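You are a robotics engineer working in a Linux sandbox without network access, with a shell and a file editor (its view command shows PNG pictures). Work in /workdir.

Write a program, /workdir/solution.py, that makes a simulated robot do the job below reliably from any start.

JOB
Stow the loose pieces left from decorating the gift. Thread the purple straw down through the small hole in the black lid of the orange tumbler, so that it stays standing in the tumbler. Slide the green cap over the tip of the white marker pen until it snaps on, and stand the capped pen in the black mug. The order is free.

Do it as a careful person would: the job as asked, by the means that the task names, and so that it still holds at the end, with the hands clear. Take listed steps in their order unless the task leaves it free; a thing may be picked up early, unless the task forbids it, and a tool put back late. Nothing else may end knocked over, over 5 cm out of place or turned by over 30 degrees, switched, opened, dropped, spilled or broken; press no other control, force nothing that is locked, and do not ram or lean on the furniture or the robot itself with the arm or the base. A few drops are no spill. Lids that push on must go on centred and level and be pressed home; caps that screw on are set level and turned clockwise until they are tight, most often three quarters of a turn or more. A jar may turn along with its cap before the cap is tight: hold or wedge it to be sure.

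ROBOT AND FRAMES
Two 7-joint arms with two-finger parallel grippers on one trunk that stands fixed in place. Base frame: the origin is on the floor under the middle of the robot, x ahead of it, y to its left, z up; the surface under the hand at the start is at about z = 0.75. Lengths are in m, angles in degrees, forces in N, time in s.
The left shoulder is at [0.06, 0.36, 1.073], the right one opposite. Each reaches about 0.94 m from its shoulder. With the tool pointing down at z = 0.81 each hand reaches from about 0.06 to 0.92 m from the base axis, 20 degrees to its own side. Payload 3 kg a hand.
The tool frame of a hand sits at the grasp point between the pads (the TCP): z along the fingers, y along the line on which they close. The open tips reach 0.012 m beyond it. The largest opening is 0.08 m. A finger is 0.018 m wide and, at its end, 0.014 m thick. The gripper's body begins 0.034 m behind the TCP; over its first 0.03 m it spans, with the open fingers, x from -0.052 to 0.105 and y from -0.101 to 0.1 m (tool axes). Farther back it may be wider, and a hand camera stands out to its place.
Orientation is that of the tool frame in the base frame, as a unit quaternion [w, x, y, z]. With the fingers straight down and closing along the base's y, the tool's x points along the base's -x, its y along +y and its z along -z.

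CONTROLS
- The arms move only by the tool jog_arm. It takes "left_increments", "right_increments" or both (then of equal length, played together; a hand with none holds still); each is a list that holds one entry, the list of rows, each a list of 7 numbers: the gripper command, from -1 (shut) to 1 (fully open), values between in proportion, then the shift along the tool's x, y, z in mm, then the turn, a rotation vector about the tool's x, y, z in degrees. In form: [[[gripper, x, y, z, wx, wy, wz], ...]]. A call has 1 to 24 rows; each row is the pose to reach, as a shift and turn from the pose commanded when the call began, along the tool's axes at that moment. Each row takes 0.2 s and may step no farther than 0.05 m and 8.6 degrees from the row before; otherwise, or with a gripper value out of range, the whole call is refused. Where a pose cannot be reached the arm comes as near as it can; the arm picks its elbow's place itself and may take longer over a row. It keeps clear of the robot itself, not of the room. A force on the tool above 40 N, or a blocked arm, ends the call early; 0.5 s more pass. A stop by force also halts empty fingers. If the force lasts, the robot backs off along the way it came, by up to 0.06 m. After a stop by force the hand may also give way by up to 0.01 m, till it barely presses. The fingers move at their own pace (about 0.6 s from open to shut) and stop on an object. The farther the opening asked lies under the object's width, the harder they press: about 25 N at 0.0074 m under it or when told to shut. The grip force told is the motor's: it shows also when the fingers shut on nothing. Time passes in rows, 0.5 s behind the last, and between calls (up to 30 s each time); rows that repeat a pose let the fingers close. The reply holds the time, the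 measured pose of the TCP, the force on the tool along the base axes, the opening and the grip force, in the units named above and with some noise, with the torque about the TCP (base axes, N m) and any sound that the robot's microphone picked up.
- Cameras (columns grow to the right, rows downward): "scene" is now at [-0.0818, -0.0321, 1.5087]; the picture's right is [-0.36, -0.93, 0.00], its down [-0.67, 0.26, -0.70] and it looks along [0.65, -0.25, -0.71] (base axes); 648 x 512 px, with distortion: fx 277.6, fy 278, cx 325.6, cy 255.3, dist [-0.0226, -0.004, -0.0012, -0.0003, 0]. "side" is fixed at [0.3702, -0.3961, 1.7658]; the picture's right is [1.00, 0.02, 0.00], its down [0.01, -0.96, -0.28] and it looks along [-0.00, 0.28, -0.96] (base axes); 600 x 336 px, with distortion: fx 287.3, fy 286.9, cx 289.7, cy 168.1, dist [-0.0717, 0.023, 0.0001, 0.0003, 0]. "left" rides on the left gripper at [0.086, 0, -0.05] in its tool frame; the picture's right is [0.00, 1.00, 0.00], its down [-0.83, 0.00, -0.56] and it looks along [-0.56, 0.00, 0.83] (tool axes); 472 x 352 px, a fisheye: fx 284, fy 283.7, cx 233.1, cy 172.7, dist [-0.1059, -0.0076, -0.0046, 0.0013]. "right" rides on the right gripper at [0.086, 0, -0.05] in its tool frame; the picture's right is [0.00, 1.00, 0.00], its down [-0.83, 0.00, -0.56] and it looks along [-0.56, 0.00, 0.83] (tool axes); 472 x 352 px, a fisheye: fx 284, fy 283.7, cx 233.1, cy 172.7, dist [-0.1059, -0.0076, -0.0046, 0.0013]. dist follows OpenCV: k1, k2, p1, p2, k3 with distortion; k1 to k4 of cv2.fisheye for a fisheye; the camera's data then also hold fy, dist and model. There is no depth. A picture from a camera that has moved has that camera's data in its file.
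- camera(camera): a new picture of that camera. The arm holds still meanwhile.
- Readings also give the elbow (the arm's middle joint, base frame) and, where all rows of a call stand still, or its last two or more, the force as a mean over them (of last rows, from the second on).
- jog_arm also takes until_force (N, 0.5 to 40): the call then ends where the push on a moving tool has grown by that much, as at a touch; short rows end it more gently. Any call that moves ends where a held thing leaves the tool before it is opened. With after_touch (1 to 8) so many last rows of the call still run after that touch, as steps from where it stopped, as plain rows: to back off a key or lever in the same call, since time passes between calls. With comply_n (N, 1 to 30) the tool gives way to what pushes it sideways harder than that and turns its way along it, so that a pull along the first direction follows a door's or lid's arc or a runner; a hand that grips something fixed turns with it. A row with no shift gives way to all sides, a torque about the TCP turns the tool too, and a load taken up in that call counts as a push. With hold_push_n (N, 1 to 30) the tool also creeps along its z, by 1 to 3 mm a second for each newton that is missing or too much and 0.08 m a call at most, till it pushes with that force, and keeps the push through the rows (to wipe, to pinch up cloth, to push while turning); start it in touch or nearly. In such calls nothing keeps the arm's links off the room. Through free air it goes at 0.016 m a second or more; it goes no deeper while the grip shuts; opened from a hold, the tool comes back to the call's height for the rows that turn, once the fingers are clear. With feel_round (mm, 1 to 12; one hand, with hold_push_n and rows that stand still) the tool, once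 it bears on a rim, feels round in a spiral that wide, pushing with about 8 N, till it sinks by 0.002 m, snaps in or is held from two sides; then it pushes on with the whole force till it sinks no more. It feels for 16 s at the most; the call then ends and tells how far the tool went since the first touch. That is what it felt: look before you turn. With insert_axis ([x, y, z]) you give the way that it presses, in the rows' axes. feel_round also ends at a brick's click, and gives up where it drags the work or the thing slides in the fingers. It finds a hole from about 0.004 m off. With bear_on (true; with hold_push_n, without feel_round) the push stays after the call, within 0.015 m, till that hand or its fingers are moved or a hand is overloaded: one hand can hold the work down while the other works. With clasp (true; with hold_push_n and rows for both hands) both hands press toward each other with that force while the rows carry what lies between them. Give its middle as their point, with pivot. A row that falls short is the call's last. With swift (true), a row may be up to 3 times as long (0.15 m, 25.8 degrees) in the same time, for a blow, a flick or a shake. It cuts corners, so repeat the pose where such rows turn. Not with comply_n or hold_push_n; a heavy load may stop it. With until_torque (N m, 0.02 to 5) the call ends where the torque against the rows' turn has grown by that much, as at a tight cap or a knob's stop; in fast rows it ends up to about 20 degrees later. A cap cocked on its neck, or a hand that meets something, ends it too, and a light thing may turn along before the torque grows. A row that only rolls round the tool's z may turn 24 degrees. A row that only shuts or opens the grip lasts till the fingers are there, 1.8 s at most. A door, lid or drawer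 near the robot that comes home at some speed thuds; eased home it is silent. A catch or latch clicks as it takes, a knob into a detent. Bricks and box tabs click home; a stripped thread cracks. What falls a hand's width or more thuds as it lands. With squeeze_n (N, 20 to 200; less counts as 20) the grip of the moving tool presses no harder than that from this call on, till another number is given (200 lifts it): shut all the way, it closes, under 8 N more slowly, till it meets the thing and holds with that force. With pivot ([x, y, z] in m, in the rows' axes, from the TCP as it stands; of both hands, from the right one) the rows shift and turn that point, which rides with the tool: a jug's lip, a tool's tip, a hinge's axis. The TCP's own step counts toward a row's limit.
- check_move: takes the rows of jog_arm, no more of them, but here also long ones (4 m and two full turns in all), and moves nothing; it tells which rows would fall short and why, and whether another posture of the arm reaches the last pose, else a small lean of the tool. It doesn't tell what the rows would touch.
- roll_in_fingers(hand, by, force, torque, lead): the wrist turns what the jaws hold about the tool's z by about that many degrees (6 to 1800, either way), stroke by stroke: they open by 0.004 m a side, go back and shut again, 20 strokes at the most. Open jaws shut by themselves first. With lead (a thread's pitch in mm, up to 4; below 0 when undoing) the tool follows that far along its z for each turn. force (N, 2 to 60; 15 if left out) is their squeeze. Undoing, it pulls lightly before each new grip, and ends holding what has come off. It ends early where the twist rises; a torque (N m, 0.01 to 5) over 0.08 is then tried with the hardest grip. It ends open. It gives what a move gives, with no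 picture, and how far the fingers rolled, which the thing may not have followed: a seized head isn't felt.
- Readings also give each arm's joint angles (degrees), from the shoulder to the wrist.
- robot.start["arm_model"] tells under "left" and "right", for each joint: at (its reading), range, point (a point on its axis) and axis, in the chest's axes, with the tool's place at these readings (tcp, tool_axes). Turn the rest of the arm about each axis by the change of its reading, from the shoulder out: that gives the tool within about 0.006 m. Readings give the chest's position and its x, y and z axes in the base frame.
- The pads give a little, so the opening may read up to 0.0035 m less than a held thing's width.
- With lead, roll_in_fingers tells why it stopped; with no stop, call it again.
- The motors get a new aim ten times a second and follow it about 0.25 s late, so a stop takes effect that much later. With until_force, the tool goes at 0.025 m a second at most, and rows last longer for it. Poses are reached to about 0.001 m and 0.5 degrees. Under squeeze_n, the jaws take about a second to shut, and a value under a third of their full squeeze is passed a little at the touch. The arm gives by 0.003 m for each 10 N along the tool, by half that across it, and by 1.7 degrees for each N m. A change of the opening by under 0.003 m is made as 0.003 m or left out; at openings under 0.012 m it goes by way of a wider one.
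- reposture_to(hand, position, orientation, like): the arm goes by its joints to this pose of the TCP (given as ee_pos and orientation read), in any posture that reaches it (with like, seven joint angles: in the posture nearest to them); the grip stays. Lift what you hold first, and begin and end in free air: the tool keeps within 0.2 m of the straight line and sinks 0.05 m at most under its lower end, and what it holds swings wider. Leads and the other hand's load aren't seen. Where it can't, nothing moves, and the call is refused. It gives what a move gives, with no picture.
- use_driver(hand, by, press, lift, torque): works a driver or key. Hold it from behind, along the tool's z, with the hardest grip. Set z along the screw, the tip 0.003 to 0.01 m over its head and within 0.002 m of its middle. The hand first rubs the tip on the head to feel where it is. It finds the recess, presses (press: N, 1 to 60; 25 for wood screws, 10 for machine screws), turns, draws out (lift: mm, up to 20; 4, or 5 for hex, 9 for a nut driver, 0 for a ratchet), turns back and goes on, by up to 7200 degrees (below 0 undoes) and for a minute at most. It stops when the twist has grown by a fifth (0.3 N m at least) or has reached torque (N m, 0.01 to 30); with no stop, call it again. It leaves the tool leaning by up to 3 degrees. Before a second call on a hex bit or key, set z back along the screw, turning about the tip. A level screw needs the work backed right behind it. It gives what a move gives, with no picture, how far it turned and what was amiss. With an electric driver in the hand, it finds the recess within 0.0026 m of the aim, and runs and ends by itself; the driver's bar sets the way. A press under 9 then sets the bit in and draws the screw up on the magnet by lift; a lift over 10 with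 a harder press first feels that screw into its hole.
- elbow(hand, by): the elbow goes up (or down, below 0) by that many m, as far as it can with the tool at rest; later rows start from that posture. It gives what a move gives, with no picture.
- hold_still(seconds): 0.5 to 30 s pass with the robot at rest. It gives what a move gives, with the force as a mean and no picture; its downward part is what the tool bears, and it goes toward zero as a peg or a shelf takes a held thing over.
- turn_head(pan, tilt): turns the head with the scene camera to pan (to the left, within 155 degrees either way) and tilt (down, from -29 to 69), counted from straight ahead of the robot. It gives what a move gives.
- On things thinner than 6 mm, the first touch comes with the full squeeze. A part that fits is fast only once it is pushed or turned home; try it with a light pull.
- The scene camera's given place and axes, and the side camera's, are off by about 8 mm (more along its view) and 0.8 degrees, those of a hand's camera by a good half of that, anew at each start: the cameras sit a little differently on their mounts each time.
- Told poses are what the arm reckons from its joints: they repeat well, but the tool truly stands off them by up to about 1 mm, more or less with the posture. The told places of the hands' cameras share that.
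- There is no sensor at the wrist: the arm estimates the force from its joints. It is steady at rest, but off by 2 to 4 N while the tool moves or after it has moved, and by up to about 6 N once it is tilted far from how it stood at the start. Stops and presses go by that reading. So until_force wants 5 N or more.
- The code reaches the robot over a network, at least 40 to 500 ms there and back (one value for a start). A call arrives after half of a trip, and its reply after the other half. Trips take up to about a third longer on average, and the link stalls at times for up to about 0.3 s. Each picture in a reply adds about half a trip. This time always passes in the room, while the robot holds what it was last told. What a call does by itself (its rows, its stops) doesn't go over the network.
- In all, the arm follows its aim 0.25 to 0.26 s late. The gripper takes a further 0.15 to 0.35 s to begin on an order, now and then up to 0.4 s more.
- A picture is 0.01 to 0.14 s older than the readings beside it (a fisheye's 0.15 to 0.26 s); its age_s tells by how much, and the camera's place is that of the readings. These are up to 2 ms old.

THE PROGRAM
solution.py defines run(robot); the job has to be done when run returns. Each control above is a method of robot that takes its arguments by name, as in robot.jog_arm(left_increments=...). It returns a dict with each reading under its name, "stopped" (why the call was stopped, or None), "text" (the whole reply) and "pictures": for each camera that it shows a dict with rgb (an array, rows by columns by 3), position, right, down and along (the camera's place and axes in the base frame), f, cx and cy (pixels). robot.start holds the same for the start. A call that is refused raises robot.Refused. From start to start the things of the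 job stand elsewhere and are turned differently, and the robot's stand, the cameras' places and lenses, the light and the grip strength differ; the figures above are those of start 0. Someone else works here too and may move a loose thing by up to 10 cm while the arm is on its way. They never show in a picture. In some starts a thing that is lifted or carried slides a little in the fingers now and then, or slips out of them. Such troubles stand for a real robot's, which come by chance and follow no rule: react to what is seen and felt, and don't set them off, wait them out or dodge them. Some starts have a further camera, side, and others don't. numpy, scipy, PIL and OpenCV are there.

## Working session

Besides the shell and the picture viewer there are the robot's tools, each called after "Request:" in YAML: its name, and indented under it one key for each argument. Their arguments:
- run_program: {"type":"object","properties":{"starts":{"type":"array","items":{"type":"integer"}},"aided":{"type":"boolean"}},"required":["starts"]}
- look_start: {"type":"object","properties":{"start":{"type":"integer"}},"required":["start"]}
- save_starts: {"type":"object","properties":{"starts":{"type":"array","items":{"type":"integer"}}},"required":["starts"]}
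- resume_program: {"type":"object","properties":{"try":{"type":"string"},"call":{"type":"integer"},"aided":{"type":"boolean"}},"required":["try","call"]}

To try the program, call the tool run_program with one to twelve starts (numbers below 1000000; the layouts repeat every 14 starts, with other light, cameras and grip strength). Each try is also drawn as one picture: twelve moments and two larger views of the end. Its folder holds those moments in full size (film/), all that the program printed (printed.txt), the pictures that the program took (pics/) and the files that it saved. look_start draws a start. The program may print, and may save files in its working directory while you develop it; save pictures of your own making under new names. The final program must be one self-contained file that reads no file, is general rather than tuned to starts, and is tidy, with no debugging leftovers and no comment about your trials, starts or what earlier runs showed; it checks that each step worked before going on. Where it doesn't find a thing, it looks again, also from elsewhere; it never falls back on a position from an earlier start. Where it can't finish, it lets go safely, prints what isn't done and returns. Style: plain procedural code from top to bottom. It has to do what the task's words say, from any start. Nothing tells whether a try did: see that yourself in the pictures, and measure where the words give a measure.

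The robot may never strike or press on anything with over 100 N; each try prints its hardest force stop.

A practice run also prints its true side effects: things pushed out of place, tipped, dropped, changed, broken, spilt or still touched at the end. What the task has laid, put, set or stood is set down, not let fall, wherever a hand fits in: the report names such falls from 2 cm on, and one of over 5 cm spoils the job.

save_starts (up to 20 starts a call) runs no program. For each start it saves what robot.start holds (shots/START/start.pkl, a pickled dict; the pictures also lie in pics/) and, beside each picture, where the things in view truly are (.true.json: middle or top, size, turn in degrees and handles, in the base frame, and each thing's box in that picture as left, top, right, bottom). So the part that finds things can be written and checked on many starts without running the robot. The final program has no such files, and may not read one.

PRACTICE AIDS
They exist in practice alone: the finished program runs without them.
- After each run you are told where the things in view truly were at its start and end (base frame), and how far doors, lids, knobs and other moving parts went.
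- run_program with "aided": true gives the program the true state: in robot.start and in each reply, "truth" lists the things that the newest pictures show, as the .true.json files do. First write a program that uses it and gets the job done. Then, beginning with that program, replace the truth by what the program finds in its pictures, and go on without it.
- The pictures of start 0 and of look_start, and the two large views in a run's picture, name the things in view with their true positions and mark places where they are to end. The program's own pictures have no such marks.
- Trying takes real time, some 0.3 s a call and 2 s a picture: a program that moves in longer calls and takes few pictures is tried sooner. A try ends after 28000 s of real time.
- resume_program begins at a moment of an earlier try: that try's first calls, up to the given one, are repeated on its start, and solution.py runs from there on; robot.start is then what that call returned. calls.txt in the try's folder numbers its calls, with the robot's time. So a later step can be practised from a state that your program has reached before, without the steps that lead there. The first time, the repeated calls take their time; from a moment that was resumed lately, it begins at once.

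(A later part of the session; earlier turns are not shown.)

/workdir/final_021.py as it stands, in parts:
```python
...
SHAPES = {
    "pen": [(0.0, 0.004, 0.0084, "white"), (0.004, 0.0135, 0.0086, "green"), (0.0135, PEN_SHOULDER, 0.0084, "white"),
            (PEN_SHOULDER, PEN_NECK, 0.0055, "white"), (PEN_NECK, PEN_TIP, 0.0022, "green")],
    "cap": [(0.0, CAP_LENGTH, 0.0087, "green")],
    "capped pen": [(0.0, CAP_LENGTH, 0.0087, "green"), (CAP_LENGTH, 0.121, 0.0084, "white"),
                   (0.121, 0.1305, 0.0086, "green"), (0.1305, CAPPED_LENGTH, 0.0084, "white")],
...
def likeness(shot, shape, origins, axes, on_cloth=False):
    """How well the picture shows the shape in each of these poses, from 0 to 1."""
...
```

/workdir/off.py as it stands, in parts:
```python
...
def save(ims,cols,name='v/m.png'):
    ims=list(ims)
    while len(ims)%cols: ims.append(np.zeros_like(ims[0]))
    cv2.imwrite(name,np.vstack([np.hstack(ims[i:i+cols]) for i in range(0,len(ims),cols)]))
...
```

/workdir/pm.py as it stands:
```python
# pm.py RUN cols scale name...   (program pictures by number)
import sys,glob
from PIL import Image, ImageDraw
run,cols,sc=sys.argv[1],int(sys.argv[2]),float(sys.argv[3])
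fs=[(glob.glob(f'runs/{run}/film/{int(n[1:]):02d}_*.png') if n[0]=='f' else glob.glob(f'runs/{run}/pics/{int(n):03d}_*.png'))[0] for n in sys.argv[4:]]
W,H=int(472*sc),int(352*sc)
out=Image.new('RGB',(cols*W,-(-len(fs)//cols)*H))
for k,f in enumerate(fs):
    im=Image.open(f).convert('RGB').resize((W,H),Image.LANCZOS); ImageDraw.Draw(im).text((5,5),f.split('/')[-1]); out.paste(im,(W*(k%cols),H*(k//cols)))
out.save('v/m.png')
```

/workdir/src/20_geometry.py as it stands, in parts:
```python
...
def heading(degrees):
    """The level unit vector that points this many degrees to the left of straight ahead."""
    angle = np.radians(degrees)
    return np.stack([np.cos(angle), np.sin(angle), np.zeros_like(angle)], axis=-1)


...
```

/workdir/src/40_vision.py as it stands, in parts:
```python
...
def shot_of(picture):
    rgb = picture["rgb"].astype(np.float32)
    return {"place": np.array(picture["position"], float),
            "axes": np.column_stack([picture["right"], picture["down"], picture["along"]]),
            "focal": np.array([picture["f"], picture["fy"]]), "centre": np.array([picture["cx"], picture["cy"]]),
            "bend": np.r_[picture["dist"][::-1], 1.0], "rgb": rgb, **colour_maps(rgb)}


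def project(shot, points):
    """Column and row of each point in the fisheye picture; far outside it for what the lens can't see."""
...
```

View /workdir/runs/022_start250001/film.png

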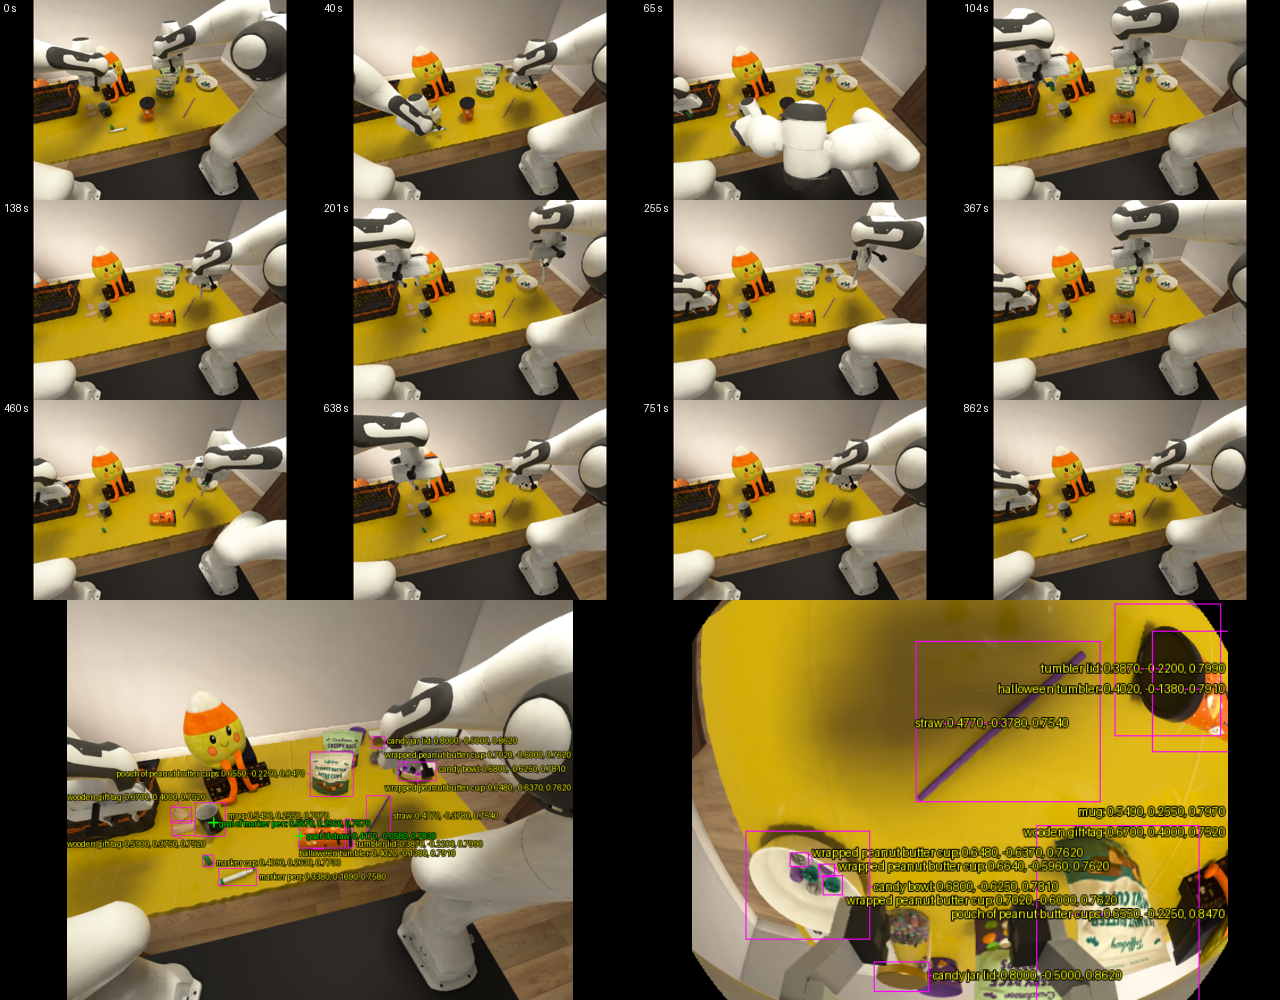

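```bash
cd /workdir && python3 pm.py 022_start250001 3 0.9 39 51 52 65 70 f2; sed -n 26,62p runs/022_start250001/calls.txt | tr '\n' ';'
```

```text
26 51.9 s camera;27 53.3 s check_move;28 57.1 s jog_arm;29 59.3 s jog_arm;30 59.6 s camera;31 61.1 s jog_arm;32 65.1 s jog_arm;33 66.9 s jog_arm;34 69.8 s jog_arm;35 71.0 s jog_arm;36 73.3 s jog_arm;37 74.7 s jog_arm;38 77.0 s jog_arm;39 77.3 s camera;40 77.7 s camera;41 80.5 s hold_still;42 82.8 s jog_arm;43 84.8 s jog_arm;44 87.2 s jog_arm;45 91.2 s jog_arm;46 93.8 s reposture_to;47 95.9 s jog_arm;48 96.1 s camera;49 98.3 s jog_arm;50 98.5 s camera;51 101.3 s jog_arm;52 101.6 s camera;53 104.3 s jog_arm;54 104.6 s camera;55 113.9 s jog_arm;56 117.7 s jog_arm;57 118.8 s jog_arm;58 121.2 s jog_arm;59 121.5 s camera;60 121.9 s camera;61 125.0 s hold_still;62 127.3 s jog_arm;
```

View /workdir/v/m.png

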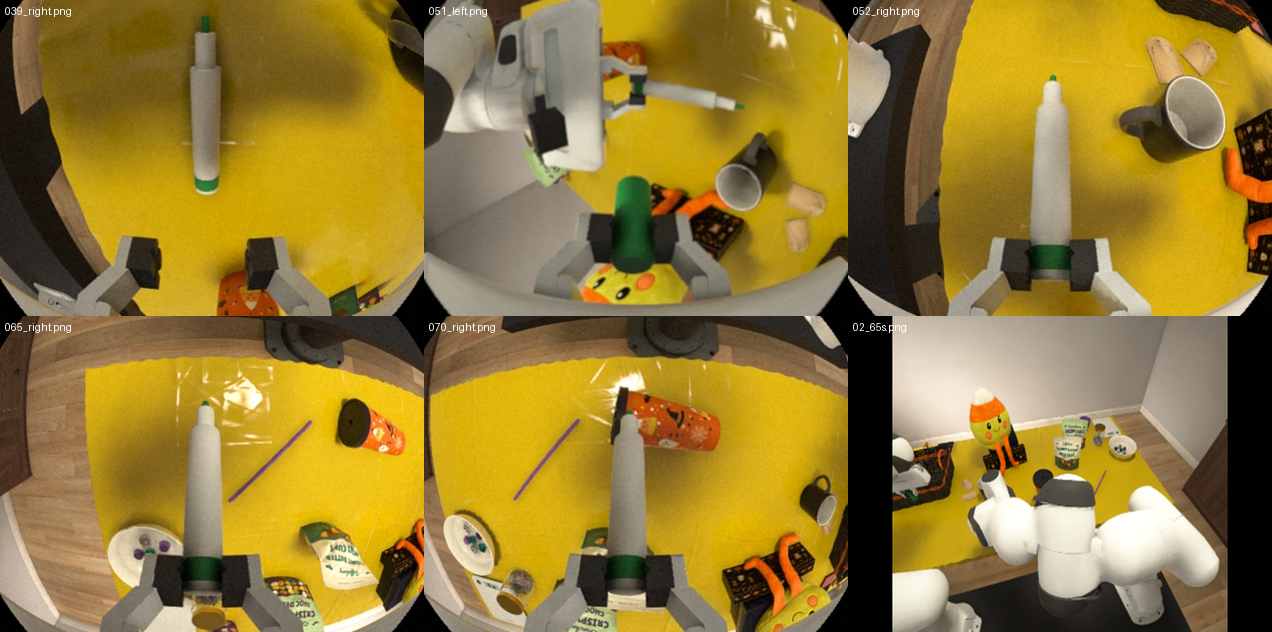

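```bash
cd /workdir && cat > solution.py <<'EOF'
def run(robot):
    s = robot.start
    for h in ("left", "right"):
        print(h, s[h + "_ee_pos"], s[h + "_orientation"], s[h + "_joint angles"], s[h + "_elbow"], s[h + "_finger_gap"])
    for c in ("scene", "left", "right"):
        r = robot.camera(camera=c)
        print(c, [(t["name"], t.get("centre"), t.get("yaw"), t.get("tilt")) for t in r["truth"] if t["name"] in ("marker pen", "tumbler lid", "halloween tumbler")])
EOF
```

```text
(no output)
```

Request:
resume_program:
  try: "022_start250001"
  call: 33
  aided: true

```text
start 250001: the program ran to its end; ended at 68 s after 3 calls; force stops 0; side effects: marker is still touched; marker/cap is still touched; picture: runs/023_start250001/film.png
truly, at the start (base frame, m): straw middle [0.477, -0.378, 0.754], turned 135.0 degrees; straw hole top [0.45, -0.05, 0.754], turned -100.0 degrees; marker pen middle [0.399, 0.179, 0.758], turned 1.0 degrees; mug top [0.567, 0.256, 0.757], turned -179.0 degrees; mug middle [0.549, 0.255, 0.797], turned -179.0 degrees; pouch of peanut butter cups middle [0.655, -0.225, 0.847], turned -112.0 degrees; tumbler lid middle [0.45, -0.05, 0.92], turned -90.0 degrees; candy corn plush toy middle [0.753, 0.192, 0.894]; marker cap middle [0.417, 0.21, 0.773], turned -90.0 degrees; black bath bomb box middle [0.748, 0.152, 0.804], turned -79.0 degrees; halloween tumbler middle [0.45, -0.05, 0.836], turned -90.0 degrees; wooden gift tag middle [0.59, 0.375, 0.752], turned -82.0 degrees; pouch of crispy chocolates middle [0.8, -0.315, 0.845], turned -102.0 degrees; navy box lid middle [0.856, 0.166, 0.862], turned -78.0 degrees; wooden gift tag middle [0.67, 0.4, 0.752], turned -140.0 degrees; bath bomb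 box flap middle [0.773, 0.028, 0.803], turned to 0.0 degrees (shut 0.0, open 150.0)
truly, at the end (base frame, m): straw middle [0.477, -0.378, 0.754], turned 135.0 degrees; straw hole top [0.45, -0.05, 0.754], turned -100.0 degrees; marker pen middle [0.399, 0.179, 0.758], turned 1.0 degrees; mug top [0.567, 0.256, 0.757], turned -179.0 degrees; marker cap middle [0.45, 0.495, 0.976], turned -136.0 degrees; mug middle [0.549, 0.255, 0.797], turned -179.0 degrees; halloween tumbler middle [0.45, -0.05, 0.836], turned -90.0 degrees; tumbler lid middle [0.45, -0.05, 0.92], turned -90.0 degrees; wooden gift tag middle [0.59, 0.375, 0.752], turned -82.0 degrees; wooden gift tag middle [0.67, 0.4, 0.752], turned -140.0 degrees; black bath bomb box middle [0.748, 0.152, 0.804], turned -79.0 degrees; boo basket middle [0.715, 0.66, 0.846], turned -87.0 degrees; bath bomb box flap middle [0.773, 0.028, 0.803], turned to 0.0 degrees (shut 0.0, open 150.0)
truly, parts that move: bath bomb box flap turns from 0 (shut) to 150 (open) degrees: 0 at the start, 0 to 0 on the way, 0 at the end
left [0.4483, 0.4943, 0.9899] [0.001, -0.001, 1.0, -0.001] [-4.9, -17.5, -14.5, 150.1, -5.7, 47.0, -14.7] [0.0391, 0.3792, 1.3979] 0.0169
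right [0.3993, 0.1552, 0.7627] [0.001, 0.7, 0.714, -0.001] [103.7, 58.1, -50.2, 105.6, 60.8, 48.4, 110.2] [0.0511, -0.057, 1.1951] 0.0154
scene [('marker pen', [0.399, 0.179, 0.758], 1.0, 90), ('halloween tumbler', [0.45, -0.05, 0.836], -90.0, 0), ('tumbler lid', [0.45, -0.05, 0.92], -90.0, 0)]
left [('marker pen', [0.399, 0.179, 0.758], 1.0, 90), ('halloween tumbler', [0.45, -0.05, 0.836], -90.0, 0), ('tumbler lid', [0.45, -0.05, 0.92], -90.0, 0)]
right [('marker pen', [0.399, 0.179, 0.758], 1.0, 90), ('halloween tumbler', [0.45, -0.05, 0.836], -90.0, 0), ('tumbler lid', [0.45, -0.05, 0.92], -90.0, 0)]
```

Request:
resume_program:
  try: "022_start250001"
  call: 44
  aided: true

```text
start 250001: the program ran to its end; ended at 88 s after 3 calls; force stops 0; side effects: marker is still touched; marker/cap is still touched; picture: runs/024_start250001/film.png
truly, at the start (base frame, m): straw middle [0.477, -0.378, 0.754], turned 135.0 degrees; straw hole top [0.45, -0.05, 0.754], turned -100.0 degrees; marker pen middle [0.399, 0.179, 0.758], turned 1.0 degrees; mug top [0.567, 0.256, 0.757], turned -179.0 degrees; mug middle [0.549, 0.255, 0.797], turned -179.0 degrees; pouch of peanut butter cups middle [0.655, -0.225, 0.847], turned -112.0 degrees; tumbler lid middle [0.45, -0.05, 0.92], turned -90.0 degrees; candy corn plush toy middle [0.753, 0.192, 0.894]; marker cap middle [0.417, 0.21, 0.773], turned -90.0 degrees; black bath bomb box middle [0.748, 0.152, 0.804], turned -79.0 degrees; halloween tumbler middle [0.45, -0.05, 0.836], turned -90.0 degrees; wooden gift tag middle [0.59, 0.375, 0.752], turned -82.0 degrees; pouch of crispy chocolates middle [0.8, -0.315, 0.845], turned -102.0 degrees; navy box lid middle [0.856, 0.166, 0.862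], turned -78.0 degrees; wooden gift tag middle [0.67, 0.4, 0.752], turned -140.0 degrees; bath bomb box flap middle [0.773, 0.028, 0.803], turned to 0.0 degrees (shut 0.0, open 150.0)
truly, at the end (base frame, m): straw middle [0.477, -0.378, 0.754], turned 135.0 degrees; straw hole top [0.45, -0.05, 0.754], turned -100.0 degrees; marker pen middle [0.427, 0.166, 1.064], turned -44.0 degrees; mug top [0.567, 0.256, 0.757], turned -179.0 degrees; marker cap middle [0.45, 0.448, 0.976], turned -143.0 degrees; tumbler lid middle [0.45, -0.05, 0.92], turned -90.0 degrees; wooden gift tag middle [0.59, 0.375, 0.752], turned -82.0 degrees; halloween tumbler middle [0.45, -0.05, 0.836], turned -90.0 degrees; mug middle [0.549, 0.255, 0.797], turned -179.0 degrees; wooden gift tag middle [0.67, 0.4, 0.752], turned -140.0 degrees; boo basket middle [0.715, 0.66, 0.846], turned -87.0 degrees; candy corn plush toy middle [0.753, 0.192, 0.894]; black bath bomb box middle [0.748, 0.152, 0.804], turned -79.0 degrees; bath bomb box flap middle [0.773, 0.028, 0.803], turned to 0.0 degrees (shut 0.0, open 150.0)
truly, parts that move: bath bomb box flap turns from 0 (shut) to 150 (open) degrees: 0 at the start, 0 to 0 on the way, 0 at the end
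left [0.4488, 0.4472, 0.9897] [0.0, 0.001, 1.0, -0.001] [-2.1, -19.6, -10.8, 152.3, -4.8, 47.1, -9.1] [0.03, 0.374, 1.398] 0.0167
right [0.4269, 0.1471, 1.0492] [-0.271, 0.653, 0.654, 0.27] [115.3, 12.3, -66.2, 123.6, 76.8, 37.2, 83.6] [0.0861, -0.2382, 1.375] 0.0153
scene [('marker pen', [0.427, 0.166, 1.064], -44.0, 46), ('tumbler lid', [0.45, -0.05, 0.92], -90.0, 0), ('halloween tumbler', [0.45, -0.05, 0.836], -90.0, 0)]
left [('marker pen', [0.427, 0.166, 1.064], -44.0, 46), ('tumbler lid', [0.45, -0.05, 0.92], -90.0, 0), ('halloween tumbler', [0.45, -0.05, 0.836], -90.0, 0)]
right [('marker pen', [0.427, 0.166, 1.064], -44.0, 46), ('tumbler lid', [0.45, -0.05, 0.92], -90.0, 0), ('halloween tumbler', [0.45, -0.05, 0.836], -90.0, 0)]
```

```bash
cd /workdir && cp final_021.py solution.py
```

```text
(no output)
```

```bash
cd /workdir && ls runs/022_start250001/pics | grep "^05[12]"; cat runs/022_start250001/pics/052_right.json | head -c 700; python3 - <<'EOF'
import json,numpy as np,cv2
from PIL import Image
import solution as S
def load(n):
    d=json.load(open(f'runs/022_start250001/pics/{n}.json')); d['rgb']=np.array(Image.open(f'runs/022_start250001/pics/{n}.png').convert('RGB')); return d
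ims=[]
for n in('051_left','033_right'):
    d=load(n); sh=S.shot_of(d); im=d['rgb'].copy()
    for z,r in((0.75,0.033),(0.927,0.049)):
        px=S.project(sh,np.array([0.45,-0.05,z])+r*S.heading(np.arange(0.,360,10)))
        for p in px: cv2.circle(im,(int(p[0]),int(p[1])),1,(255,0,255),-1)
    ims.append(cv2.resize(im,None,fx=1.4,fy=1.4))
Image.fromarray(np.hstack(ims)).save('v/m.png')
EOF
```

```text
051_left.json
051_left.png
052_right.json
052_right.png
{"position": [0.4264, 0.1729, 1.0474], "right": [1.0, 0.0009, 0.0021], "down": [0.0013, -0.9827, -0.1854], "along": [0.0019, 0.1854, -0.9827], "f": 284.0, "cx": 233.1, "cy": 172.7, "fy": 283.7, "dist": [-0.1059, -0.0076, -0.0046, 0.0013], "model": "fisheye", "age_s": 0.236}
```

View /workdir/v/m.png

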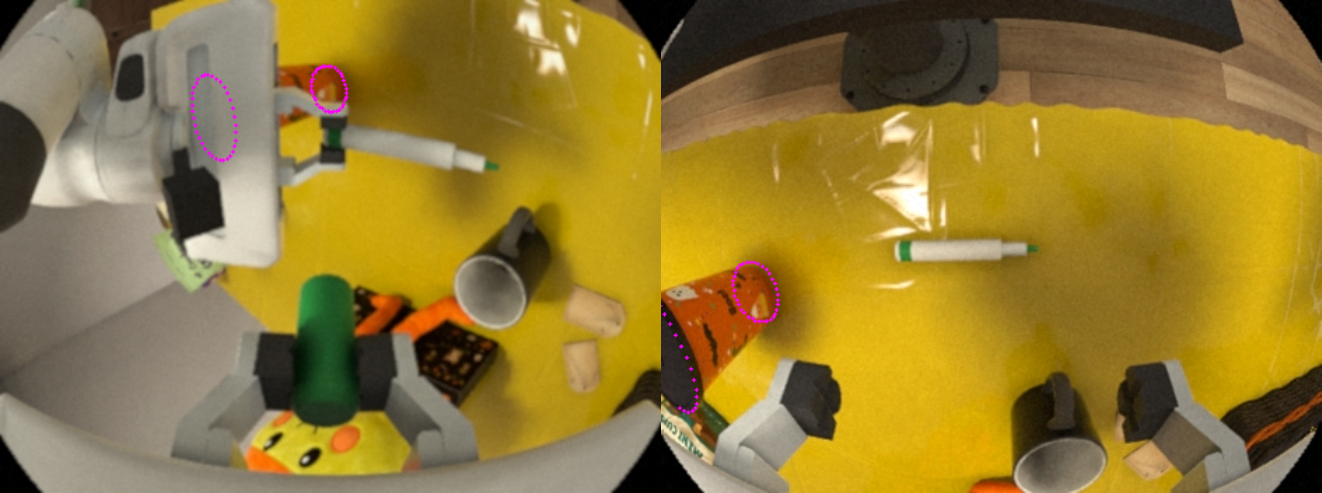

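```bash
cd /workdir && cat > solution.py <<'EOF'
def run(robot):
    s = robot.start
    print(s["right_ee_pos"], s["right_joint angles"])
    r = robot.camera(camera="scene")
    print([(t["name"], t.get("centre"), t.get("yaw"), t.get("tilt")) for t in r["truth"] if t["name"] in ("marker pen", "tumbler lid", "halloween tumbler")])
EOF
python3 - <<'EOF'
import json,numpy as np,sys,importlib.util
from PIL import Image
sp=importlib.util.spec_from_file_location('S','/workdir/final_021.py'); S=importlib.util.module_from_spec(sp); sp.loader.exec_module(S)
from scipy.optimize import least_squares
def load(n):
    d=json.load(open(f'/workdir/runs/022_start250001/pics/{n}.json')); d['rgb']=np.array(Image.open(f'/workdir/runs/022_start250001/pics/{n}.png').convert('RGB')); return d
for n in('052_right','065_right','070_right','078_right','089_right'):
    sh=S.shot_of(load(n))
    A=np.column_stack([[0,1,0],[-0.83,0,-0.56],[-0.56,0,0.83]]); F=sh['axes']@np.linalg.inv(A); P=sh['place']-F@S.CAMERA_PLACE
    sw,gr,sf=(v.reshape(-1,1) for v in np.meshgrid(np.arange(-45,130,1.),np.arange(0,0.1,0.002),np.arange(-0.012,0.0121,0.003)))
    ax=np.cos(np.radians(sw))*F[:,0]+np.sin(np.radians(sw))*F[:,2]
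    o=P-gr*ax+sf*np.cross(F[:,1],ax)
    sc=S.likeness(sh,S.SHAPES['pen'],o,ax); k=sc.argmax(); print(n,sw[k],gr[k],sf[k],sc[k])
EOF
```

```text
052_right [71.] [0.01] [0.012] 0.36706623
065_right [76.] [0.01] [0.012] 0.36477652
070_right [-27.] [0.02] [-0.012] 0.35969687
078_right [80.] [0.008] [0.009] 0.37338066
089_right [86.] [0.004] [0.012] 0.36746198
```

Request:
resume_program:
  try: "022_start250001"
  call: 47
  aided: true

```text
start 250001: the program ran to its end; ended at 96 s after 1 calls; force stops 0; side effects: marker is still touched; marker/cap is still touched; picture: runs/025_start250001/film.png
truly, at the start (base frame, m): straw middle [0.477, -0.378, 0.754], turned 135.0 degrees; straw hole top [0.45, -0.05, 0.754], turned -100.0 degrees; marker pen middle [0.399, 0.179, 0.758], turned 1.0 degrees; mug top [0.567, 0.256, 0.757], turned -179.0 degrees; mug middle [0.549, 0.255, 0.797], turned -179.0 degrees; pouch of peanut butter cups middle [0.655, -0.225, 0.847], turned -112.0 degrees; tumbler lid middle [0.45, -0.05, 0.92], turned -90.0 degrees; candy corn plush toy middle [0.753, 0.192, 0.894]; marker cap middle [0.417, 0.21, 0.773], turned -90.0 degrees; black bath bomb box middle [0.748, 0.152, 0.804], turned -79.0 degrees; halloween tumbler middle [0.45, -0.05, 0.836], turned -90.0 degrees; wooden gift tag middle [0.59, 0.375, 0.752], turned -82.0 degrees; pouch of crispy chocolates middle [0.8, -0.315, 0.845], turned -102.0 degrees; navy box lid middle [0.856, 0.166, 0.862], turned -78.0 degrees; wooden gift tag middle [0.67, 0.4, 0.752], turned -140.0 degrees; bath bomb box flap middle [0.773, 0.028, 0.803], turned to 0.0 degrees (shut 0.0, open 150.0)
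truly, at the end (base frame, m): straw middle [0.477, -0.378, 0.754], turned 135.0 degrees; straw hole top [0.45, -0.05, 0.754], turned -100.0 degrees; marker pen middle [0.425, -0.42, 0.987], turned 91.0 degrees; marker cap middle [0.422, 0.501, 1.132], turned -141.0 degrees; pouch of peanut butter cups middle [0.655, -0.225, 0.847], turned -112.0 degrees; wrapped peanut butter cup middle [0.664, -0.596, 0.762], turned 70.0 degrees; wrapped peanut butter cup middle [0.648, -0.637, 0.762], turned 110.0 degrees; tumbler lid middle [0.45, -0.05, 0.92], turned -90.0 degrees; candy bowl middle [0.68, -0.625, 0.781], turned -90.0 degrees; candy jar lid middle [0.8, -0.5, 0.862], turned -90.0 degrees; wrapped peanut butter cup middle [0.702, -0.6, 0.762], turned 30.0 degrees; wrapped peanut butter cup middle [0.683, -0.629, 0.762], turned -90.0 degrees; halloween tumbler middle [0.45, -0.05, 0.836], turned -90.0 degrees; pouch of crispy chocolates middle [0.8, -0.315, 0.845], turned -102.0 degrees; candy jar middle [0.8, -0.5, 0.807], turned -90.0 degrees; wrapped peanut butter cup middle [0.691, -0.659, 0.762], turned -50.0 degrees
truly, parts that move: bath bomb box flap turns from 0 (shut) to 150 (open) degrees: 0 at the start, 0 to 0 on the way, 0 at the end
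[0.4487, -0.42, 0.9897] [-4.8, -20.3, -4.1, 153.1, -2.0, 47.2, -7.3]
[('marker pen', [0.425, -0.42, 0.987], 91.0, 91), ('tumbler lid', [0.45, -0.05, 0.92], -90.0, 0), ('halloween tumbler', [0.45, -0.05, 0.836], -90.0, 0)]
```

```bash
cd /workdir && cp final_021.py solution.py
```

```text
(no output)
```

```bash
cd /workdir && n=$(grep -n "^around" runs/017_start7/log.txt | cut -d: -f1); sed -n "$((n-4)),$((n+6))p" runs/017_start7/log.txt | sed 's/  */ /g' | cut -c1-200; grep "heard" runs/017_start7/log.txt | sed 's/  */ /g' | cut -c1-150; grep -n -A7 "^lay.*0.7369" runs/017_start7/log.txt | sed 's/  */ /g' | cut -c1-130; ls runs/022_start45678/pics | grep png | tr '\n' ' ' | sed 's/.png//g; s/_left/l/g; s/_right/r/g' | cut -c1-600
```

```text
 #298 568.3 l 4 [0.5053, 0.2172, 0.9828] F [-1.1, -1.4, 2.4] gap 0.0174 [ -8 -7 26 140 5 47 59] 
 #299 573.4 l 24 [0.5067, 0.2177, 0.882] F [-0.6, -0.7, 4.0] gap 0.0174 [ -8 7 24 143 -4 32 65] {'until_force': 7} {'stopped': 'stopped in row 23 (left hand): the force on the tool changed'}
tail [0.5046 0.2171 0.7599] the force on the tool changed by as much as was asked
 #300 camera left idx 318 [('traw', [0.329, -0.304, 0.754], 166.0, 0), (' pen', [0.505, 0.218, 0.816], 53.0, 1), (' cap', [0.506, 0.218, 0.868], 98.0, 1)]
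around [0.4853] [0.0004 0.0013 0.0001]
 #301 575.6 l 3 [0.5067, 0.2176, 0.882] F [-0.6, -0.7, 3.5] gap 0.0598 [ -8 7 24 143 -4 32 65] 
 #302 578.2 l 10 [0.4603, 0.1717, 0.8832] F [-0.8, -0.6, 2.0] gap 0.0598 [ -3 3 28 148 -1 30 70] 
 #303 580.0 l 6 [0.4599, 0.1715, 0.99] F [-0.5, 0.3, 0.3] gap 0.0598 [ -2 -13 27 144 9 48 63] 
 #304 582.3 l 8 [0.488, 0.2866, 1.0493] F [-0.6, -1.2, 1.6] gap 0.0598 [ -6 -4 14 124 4 83 7] 
 #305 camera left idx 323 [('traw', [0.329, -0.304, 0.754], 166.0, 0), (' pen', [0.504, 0.218, 0.816], 53.0, 0), (' cap', [0.504, 0.218, 0.868], 98.0, 0)]
 #306 584.2 l 5 [0.488, 0.1462, 1.049] F [-0.2, -0.4, 2.8] gap 0.0598 [ 2 2 21 117 8 83 21] 
 #36 66.1 l 3 [0.39, 0.2818, 1.0844] F [-0.7, 1.2, -0.5] gap 0.0354 [ 7 -38 -14 157 39 69 -21] {'heard': 'thud, thud'}
 #161 307.3 l 9 [0.3565, 0.2501, 0.9986] F [0.7, -1.1, 1.2] gap 0.0357 [ 8 -21 9 149 9 75 11] {'heard': 'thud, thud'}
 #292 555.6 l 4 [0.3889, 0.2119, 1.0087] F [0.1, 7.8, 9.3] gap 0.0174 [ 9 -29 -1 162 56 57 -30] {'until_force': 14} {'heard': 'snap'}
272:lay {'name': 'cap', 'origin': array([-0.0212, 0.0002, 0.0287]), 'axis': array([ 0.7369, -0.0182, -0.6758])} [ 0.411 -0.45 0.78
273- #212 406.2 r 8 [0.4105, -0.4499, 1.1455] F [-2.3, -1.5, -0.5] gap 0.0163 [-130 26 121 119 -5 108 30] 
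274- #213 409.2 r 12 [0.4108, -0.45, 0.8774] F [-1.9, -0.7, -0.2] gap 0.0161 [-85 22 66 138 -11 69 23] 
275- #214 413.6 r 19 [0.4106, -0.4496, 0.7875] F [-1.8, -1.3, 0.6] gap 0.0161 [-72 36 50 136 -23 60 30] {'until_force': 7} 
276- #215 415.2 r 3 [0.4106, -0.4496, 0.7875] F [-1.8, -1.4, 0.5] gap 0.0362 [-72 36 50 136 -23 60 30] 
277- #216 417.8 r 10 [0.4112, -0.4499, 0.9902] F [-2.0, -1.9, -0.1] gap 0.0362 [-95 -14 74 133 16 88 -1] 
278- #217 420.0 r 8 [0.4101, -0.4202, 0.9909] F [0.5, -1.2, -0.8] gap 0.0362 [-60 -43 52 157 39 59 -40] 
279- #218 reposture_to {'hand': 'right', 'position': [0.41, -0.42, 0.99], 'orientation': [-0.0, 6.123233995736766e-17, 1.0, 0.0], 
000l 000r 000_scene 000_side 002l 005r 007l 009r 012l 015r 019l 024l 040l 042r 045l 047r 051l 056l 071l 073r 076l 078r 082l 088r 097l 107l 110r 112l 114r 118l 124r 131l 147l 153r 160r 165r 170l 171r 173l 174r 176l 177r 189r 194r 205l 206r 209l 210r 213l 214r 220l 221r 224l 225r 229l 230r 233l 234r 240l 241r 247l 248r 254l 255r 260l 261r 274l 276r 278l 280r 286l 287r 290l 291r 294l 295r 302l 303r 308l 309r 314l 315r 319l 320r 324l 325r 330l 331r 335l 336r 340l 341r 350l 352r 354l 356r 376l 381l 388r 392r 401l 402r 405l 406r 409l 410r 414l 415r 420l 421r 426l 427r 429l 430r 434l 435r 438l 439r 4
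```

```bash
cd /workdir && ls && wc -l src/*.py solution.py && cmp solution.py final_021.py && echo same
```

```text
backup_015.py
build.sh
crop.py
ed.py
explore_base.py
final.sh
final_019.py
final_021.py
grazed.py
lg.sh
log.txt
lv.sh
mont.py
mounts.pkl
moved.py
off.py
pics
pm.py
runs
shots
showtruth.py
slips.py
solution.py
src
src_018
start0
t1.py
t10.py
t11.py
t12.py
t13.py
t14.py
t15.py
t16.py
t17.py
t2.py
t20.py
t3.py
t4.py
t5.py
t6.py
t7.py
t8.py
t9.py
v
    56 src/10_head.py
    60 src/20_geometry.py
   150 src/30_motion.py
   242 src/40_vision.py
   115 src/50_search.py
   343 src/60_grasp.py
   183 src/70_pen.py
   106 src/80_straw.py
    70 src/90_run.py
    87 src/collect.py
    34 src/dev.py
     1 src/s_case.py
    26 src/s_drop.py
    19 src/s_mouth.py
    12 src/s_survey.py
    22 src/s_twist.py
    22 src/s_watch.py
  1306 solution.py
  2854 total
same
```

```bash
cd /workdir && cat src/10_head.py src/20_geometry.py src/30_motion.py
```

```text
"""Caps the marker pen and stands it in the mug, then threads the straw into the tumbler."""

from contextlib import suppress

import cv2
import numpy as np
from scipy.ndimage import map_coordinates
from scipy.spatial.transform import Rotation

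UP = np.array([0.0, 0.0, 1.0])
TABLE = 0.75
TRAVEL_HEIGHT = TABLE + 0.24
MUG_RIM = TABLE + 0.095
MUG_FLOOR = TABLE + 0.007
LID_TOP = TABLE + 0.177
TUMBLER_FLOOR = TABLE + 0.004

HANDS = ("left", "right")
SIDE = {"left": 1, "right": -1}
OTHER = {"left": "right", "right": "left"}
SHOULDER = {hand: np.array([0.06, 0.36 * SIDE[hand], 1.073]) for hand in HANDS}
CAMERA_PLACE = np.array([0.086, 0.0, -0.051])
CAMERA_ELEVATION = 55.7

# A shape is a row of cylinders along one axis: (from, to, radius, colour).
PEN_SHOULDER, PEN_NECK, PEN_TIP = 0.0873, 0.1082, 0.1177
CAP_LENGTH, CAPPED_LENGTH, STRAW_LENGTH = 0.047, 0.1345, 0.23
SHAPES = {
    "pen": [(0.0, 0.004, 0.0084, "white"), (0.004, 0.0135, 0.0086, "green"), (0.0135, PEN_SHOULDER, 0.0084, "white"),
            (PEN_SHOULDER, PEN_NECK, 0.0055, "white"), (PEN_NECK, PEN_TIP, 0.0022, "green")],
    "cap": [(0.0, CAP_LENGTH, 0.0087, "green")],
    "capped pen": [(0.0, CAP_LENGTH, 0.0087, "green"), (CAP_LENGTH, 0.121, 0.0084, "white"),
                   (0.121, 0.1305, 0.0086, "green"), (0.1305, CAPPED_LENGTH, 0.0084, "white")],
    "straw": [(0.0, STRAW_LENGTH, 0.004, "purple")],
    "lid": [(-0.014, -0.0007, 0.049, "black")],
    "mug": [(-0.001, 0.0, 0.0385, "white")],
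}

# Where the fingers take each thing, counted along its shape: the left hand end on, the right hand across.
CAP_GRIP = 0.009
GRIP = {"pen": 0.0355, "cap": 0.037, "capped pen": 0.058, "straw": 0.209}
GRIP_PLAY = {"pen": 0.018, "cap": 0.006, "capped pen": 0.02, "straw": 0.025}

SLANT = np.array([0.0, 1.0, 1.0]) / np.sqrt(2)  # the line along which the two hands meet
LEAN = 34  # the most that a hand can lean with its fingertips on the table
DETOUR = 6.0  # the cost of a grasp that needs a second one
TRIES = 8

# What the program knows as it goes:
#   reading  the robot's last reply            aim, grip  what each hand was last told
#   heard    all sounds so far                 mount      how each hand's camera is off
#   views    recent pictures of the table      edge       where the table begins
#   seen     where each thing was last seen    held       each hand's thing, in the tool's axes
#   blocked  poses that met something          capped     whether the cap is on the pen
#   carried  whether the straw has been over the tumbler
state = {}


# ---------------------------------------------------------------- geometry

def unit(vector):
    vector = np.asarray(vector, float)
    return vector / np.maximum(np.linalg.norm(vector, axis=-1, keepdims=True), 1e-12)


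def heading(degrees):
    """The level unit vector that points this many degrees to the left of straight ahead."""
    angle = np.radians(degrees)
    return np.stack([np.cos(angle), np.sin(angle), np.zeros_like(angle)], axis=-1)


def bearing(vector):
    return float(np.degrees(np.arctan2(vector[1], vector[0])))


def angle_between(a, b):
    return float(np.degrees(np.arccos(np.clip(unit(a) @ unit(b), -1, 1))))


def level_distance(a, b):
    return np.linalg.norm((a - b)[..., :2], axis=-1)


def across(vector, axis):
    """The part of the vector that is square to the axis."""
    return vector - (vector @ axis) * axis


def turn_matrix(rotation_vector):
    return Rotation.from_rotvec(rotation_vector).as_matrix()


def turn_onto(a, b):
    """The shortest rotation that takes direction a to direction b."""
    return turn_matrix(unit(np.cross(a, b)) * np.radians(angle_between(a, b)))


def frame_of(z, x):
    """Tool axes as columns, with the fingers along z and the camera's side toward x."""
    z = unit(z)
    x = unit(across(np.asarray(x, float), z))
    return np.column_stack([x, np.cross(z, x), z])


def down_frame(yaw, pitch=0.0):
    """Fingers down, the camera's side toward yaw and raised by pitch."""
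    lean = np.radians(pitch)
    return frame_of(heading(yaw) * np.sin(lean) - UP * np.cos(lean), heading(yaw))


def viewing_pose(target, eye):
    """The tool pose that puts the hand's camera at eye, aimed at target."""
    view = target - eye
    elevation = np.degrees(np.arctan2(-view[2], np.hypot(view[0], view[1])))
    frame = down_frame(bearing(-view), elevation - CAMERA_ELEVATION)
    return eye - frame @ CAMERA_PLACE, frame


# ------------------------------------------------------------------ motion

def tool_pose(hand):
    reading = state["reading"]
    w, x, y, z = reading[hand + "_orientation"]
    return np.array(reading[hand + "_ee_pos"], float), Rotation.from_quat([x, y, z, w]).as_matrix()


def finger_gap(hand):
    return state["reading"][hand + "_finger_gap"]


def last_joint(hand):
    return state["reading"][hand + "_joint angles"][6]


def wrist_yaw(hand, position, frame, joint=None):
    """Splits a frame into a lean and a yaw, the yaw counted the way that the last joint can turn."""
    lean = turn_onto(-UP, frame[:, 2])
    side = SIDE[hand]
    arm = bearing(position - SHOULDER[hand])
    if joint is None:
        middle = 180 + side * (max(side * arm, -30) - 45)
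    else:
        middle = 180 + arm + side * joint
    yaw = middle + (bearing(lean.T @ frame[:, 0]) - middle + 180) % 360 - 180
    return Rotation.from_matrix(lean).as_rotvec(), yaw


def path_between(hand, start, goal, step, joint=None):
    """Poses along the straight line from start to goal, close enough together for single rows."""
    lean_0, yaw_0 = wrist_yaw(hand, *start, joint)
    lean_1, yaw_1 = wrist_yaw(hand, *goal)
    turn = np.hypot(np.degrees(np.linalg.norm(lean_1 - lean_0)), yaw_1 - yaw_0)
    if turn > 180 and angle_between(start[1][:, 0], goal[1][:, 0]) < 25 and np.linalg.norm(lean_1 - lean_0) < 0.4:
        yaw_1 = yaw_0 + (yaw_1 - yaw_0 + 180) % 360 - 180
        turn = np.hypot(np.degrees(np.linalg.norm(lean_1 - lean_0)), yaw_1 - yaw_0)
    count = int(np.ceil(max(np.linalg.norm(goal[0] - start[0]) / step, turn / 7.5, 1)))
    return [(start[0] + share * (goal[0] - start[0]),
             turn_matrix(lean_0 + share * (lean_1 - lean_0)) @ down_frame(yaw_0 + share * (yaw_1 - yaw_0)))
            for share in np.arange(1, count + 1) / count]


def rows_for(hand, poses):
    position, frame = state["aim"][hand]
    rows, turn = [], np.zeros(3)
    for place, axes in poses:
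        short = Rotation.from_matrix(frame.T @ axes).as_rotvec(degrees=True)
        turn = min(short, short - 360 * unit(short), key=lambda way: np.linalg.norm(way - turn))
        rows.append([float(value) for value in (state["grip"][hand], *(1000 * frame.T @ (place - position)), *turn)])
    return rows


def jog(robot, hand, poses, **options):
    """One call of jog_arm. Keeps track of the commanded pose and returns why the call stopped, if it did."""
    reply = robot.jog_arm(**{hand + "_increments": [rows_for(hand, poses)]}, **options)
    state["reading"] = reply
    state["heard"] += str(reply.get("heard", ""))
    stopped = next((trouble for trouble in ("out of reach", "leant on something") if trouble in reply["text"]), None)
    if reply["stopped"]:
        stopped = reply["stopped"].split(";")[0].split(": ")[-1]
    reached = tool_pose(hand)
    slant = np.degrees(Rotation.from_matrix(reached[1].T @ poses[-1][1]).magnitude())
    on_course = np.linalg.norm(reached[0] - poses[-1][0]) < 0.003 and slant < 1.5
    state["aim"][hand] = poses[-1] if on_course and not stopped else reached
    return stopped


def glide(robot, hand, position, frame=None, step=0.04, **options):
    """Moves the TCP in a straight line and lets it settle. Returns why it stopped, if it did."""
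    goal = (np.asarray(position, float), state["aim"][hand][1] if frame is None else frame)
    for _ in range(8):
        poses = path_between(hand, state["aim"][hand], goal, step, last_joint(hand)) + [goal]
        stopped = jog(robot, hand, poses[:24], **options)
        if stopped or len(poses) <= 24:
            return stopped
    return "no way found"


def expect(condition, trouble):
    if not condition:
        raise RuntimeError(trouble)


def move(robot, hand, position, frame=None, step=0.04, **options):
    """A glide that has to get through."""
    stopped = glide(robot, hand, position, frame, step, **options)
    expect(not stopped, f"the {hand} hand didn't get through ({stopped})")


def travel_height(hand):
    """How high the TCP is for crossing the table: higher with something long in the fingers."""
    return TRAVEL_HEIGHT + 0.1 * (holding(hand) and state["held"][hand]["name"] in ("straw", "capped pen"))


def rise(robot, hand, height=0.0):
    """Straight up to the travel height or to this greater one, or as near to it as the arm reaches."""
    position, height = state["aim"][hand][0], max(height, travel_height(hand))
    if position[2] < height - 0.02:
        stopped = glide(robot, hand, [position[0], position[1], height], step=0.025)
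        expect(not stopped or state["aim"][hand][0][2] > TRAVEL_HEIGHT - 0.02,
               f"the {hand} hand couldn't rise ({stopped})")


def back_off(robot, hand, distance):
    """Draws the hand back along its fingers."""
    position, frame = state["aim"][hand]
    move(robot, hand, position - distance * frame[:, 2], step=0.012)


def in_reach(robot, hand, position, frame):
    """Whether the hand can get above this pose and then straight down to it."""
    above = (np.array([position[0], position[1], TRAVEL_HEIGHT]), frame)
    way = path_between(hand, state["aim"][hand], above, 0.04, last_joint(hand))[3::4] + [above, (position, frame)]
    return "fall short" not in robot.check_move(**{hand + "_increments": [rows_for(hand, way)]})["text"]


def set_gap(robot, hand, gap):
    """Opens the fingers to this width; 0 shuts them on whatever lies between."""
    state["grip"][hand] = gap / 0.04 - 1
    if jog(robot, hand, [state["aim"][hand]] * 3):
        jog(robot, hand, [state["aim"][hand]] * 3)


def holding(hand):
    return state["grip"][hand] == -1 and finger_gap(hand) > 0.002


def untwist(robot, hand):
    """Brings an arm whose elbow has swung far round back to its usual posture, if a way there can be found."""
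    joints = state["reading"][hand + "_joint angles"]
    if max(abs(joints[0]), abs(joints[2])) > 45:
        position, frame = state["aim"][hand]
        x, y, z, w = Rotation.from_matrix(frame).as_quat().tolist()
        with suppress(robot.Refused):
            state["reading"] = robot.reposture_to(hand=hand, position=position.tolist(), orientation=[w, x, y, z],
                                                  like=[0, -15, 0, 145, 0, 50, 0])
            state["aim"][hand] = tool_pose(hand)


def park(robot, hand, clear_of=0.0):
    """Takes the hand to its own side, well over the table and well away from the other hand and the work at this y."""
    y = SIDE[hand] * max(0.42, SIDE[hand] * clear_of + 0.3, SIDE[hand] * state["aim"][OTHER[hand]][0][1] + 0.3)
    place = np.array([np.clip(state["edge"] + 0.17, 0.41, 0.5), y, travel_height(hand)])
    if np.linalg.norm(state["aim"][hand][0] - place) > 0.03:
        rise(robot, hand)
        move(robot, hand, place, down_frame(180))
    untwist(robot, hand)
```

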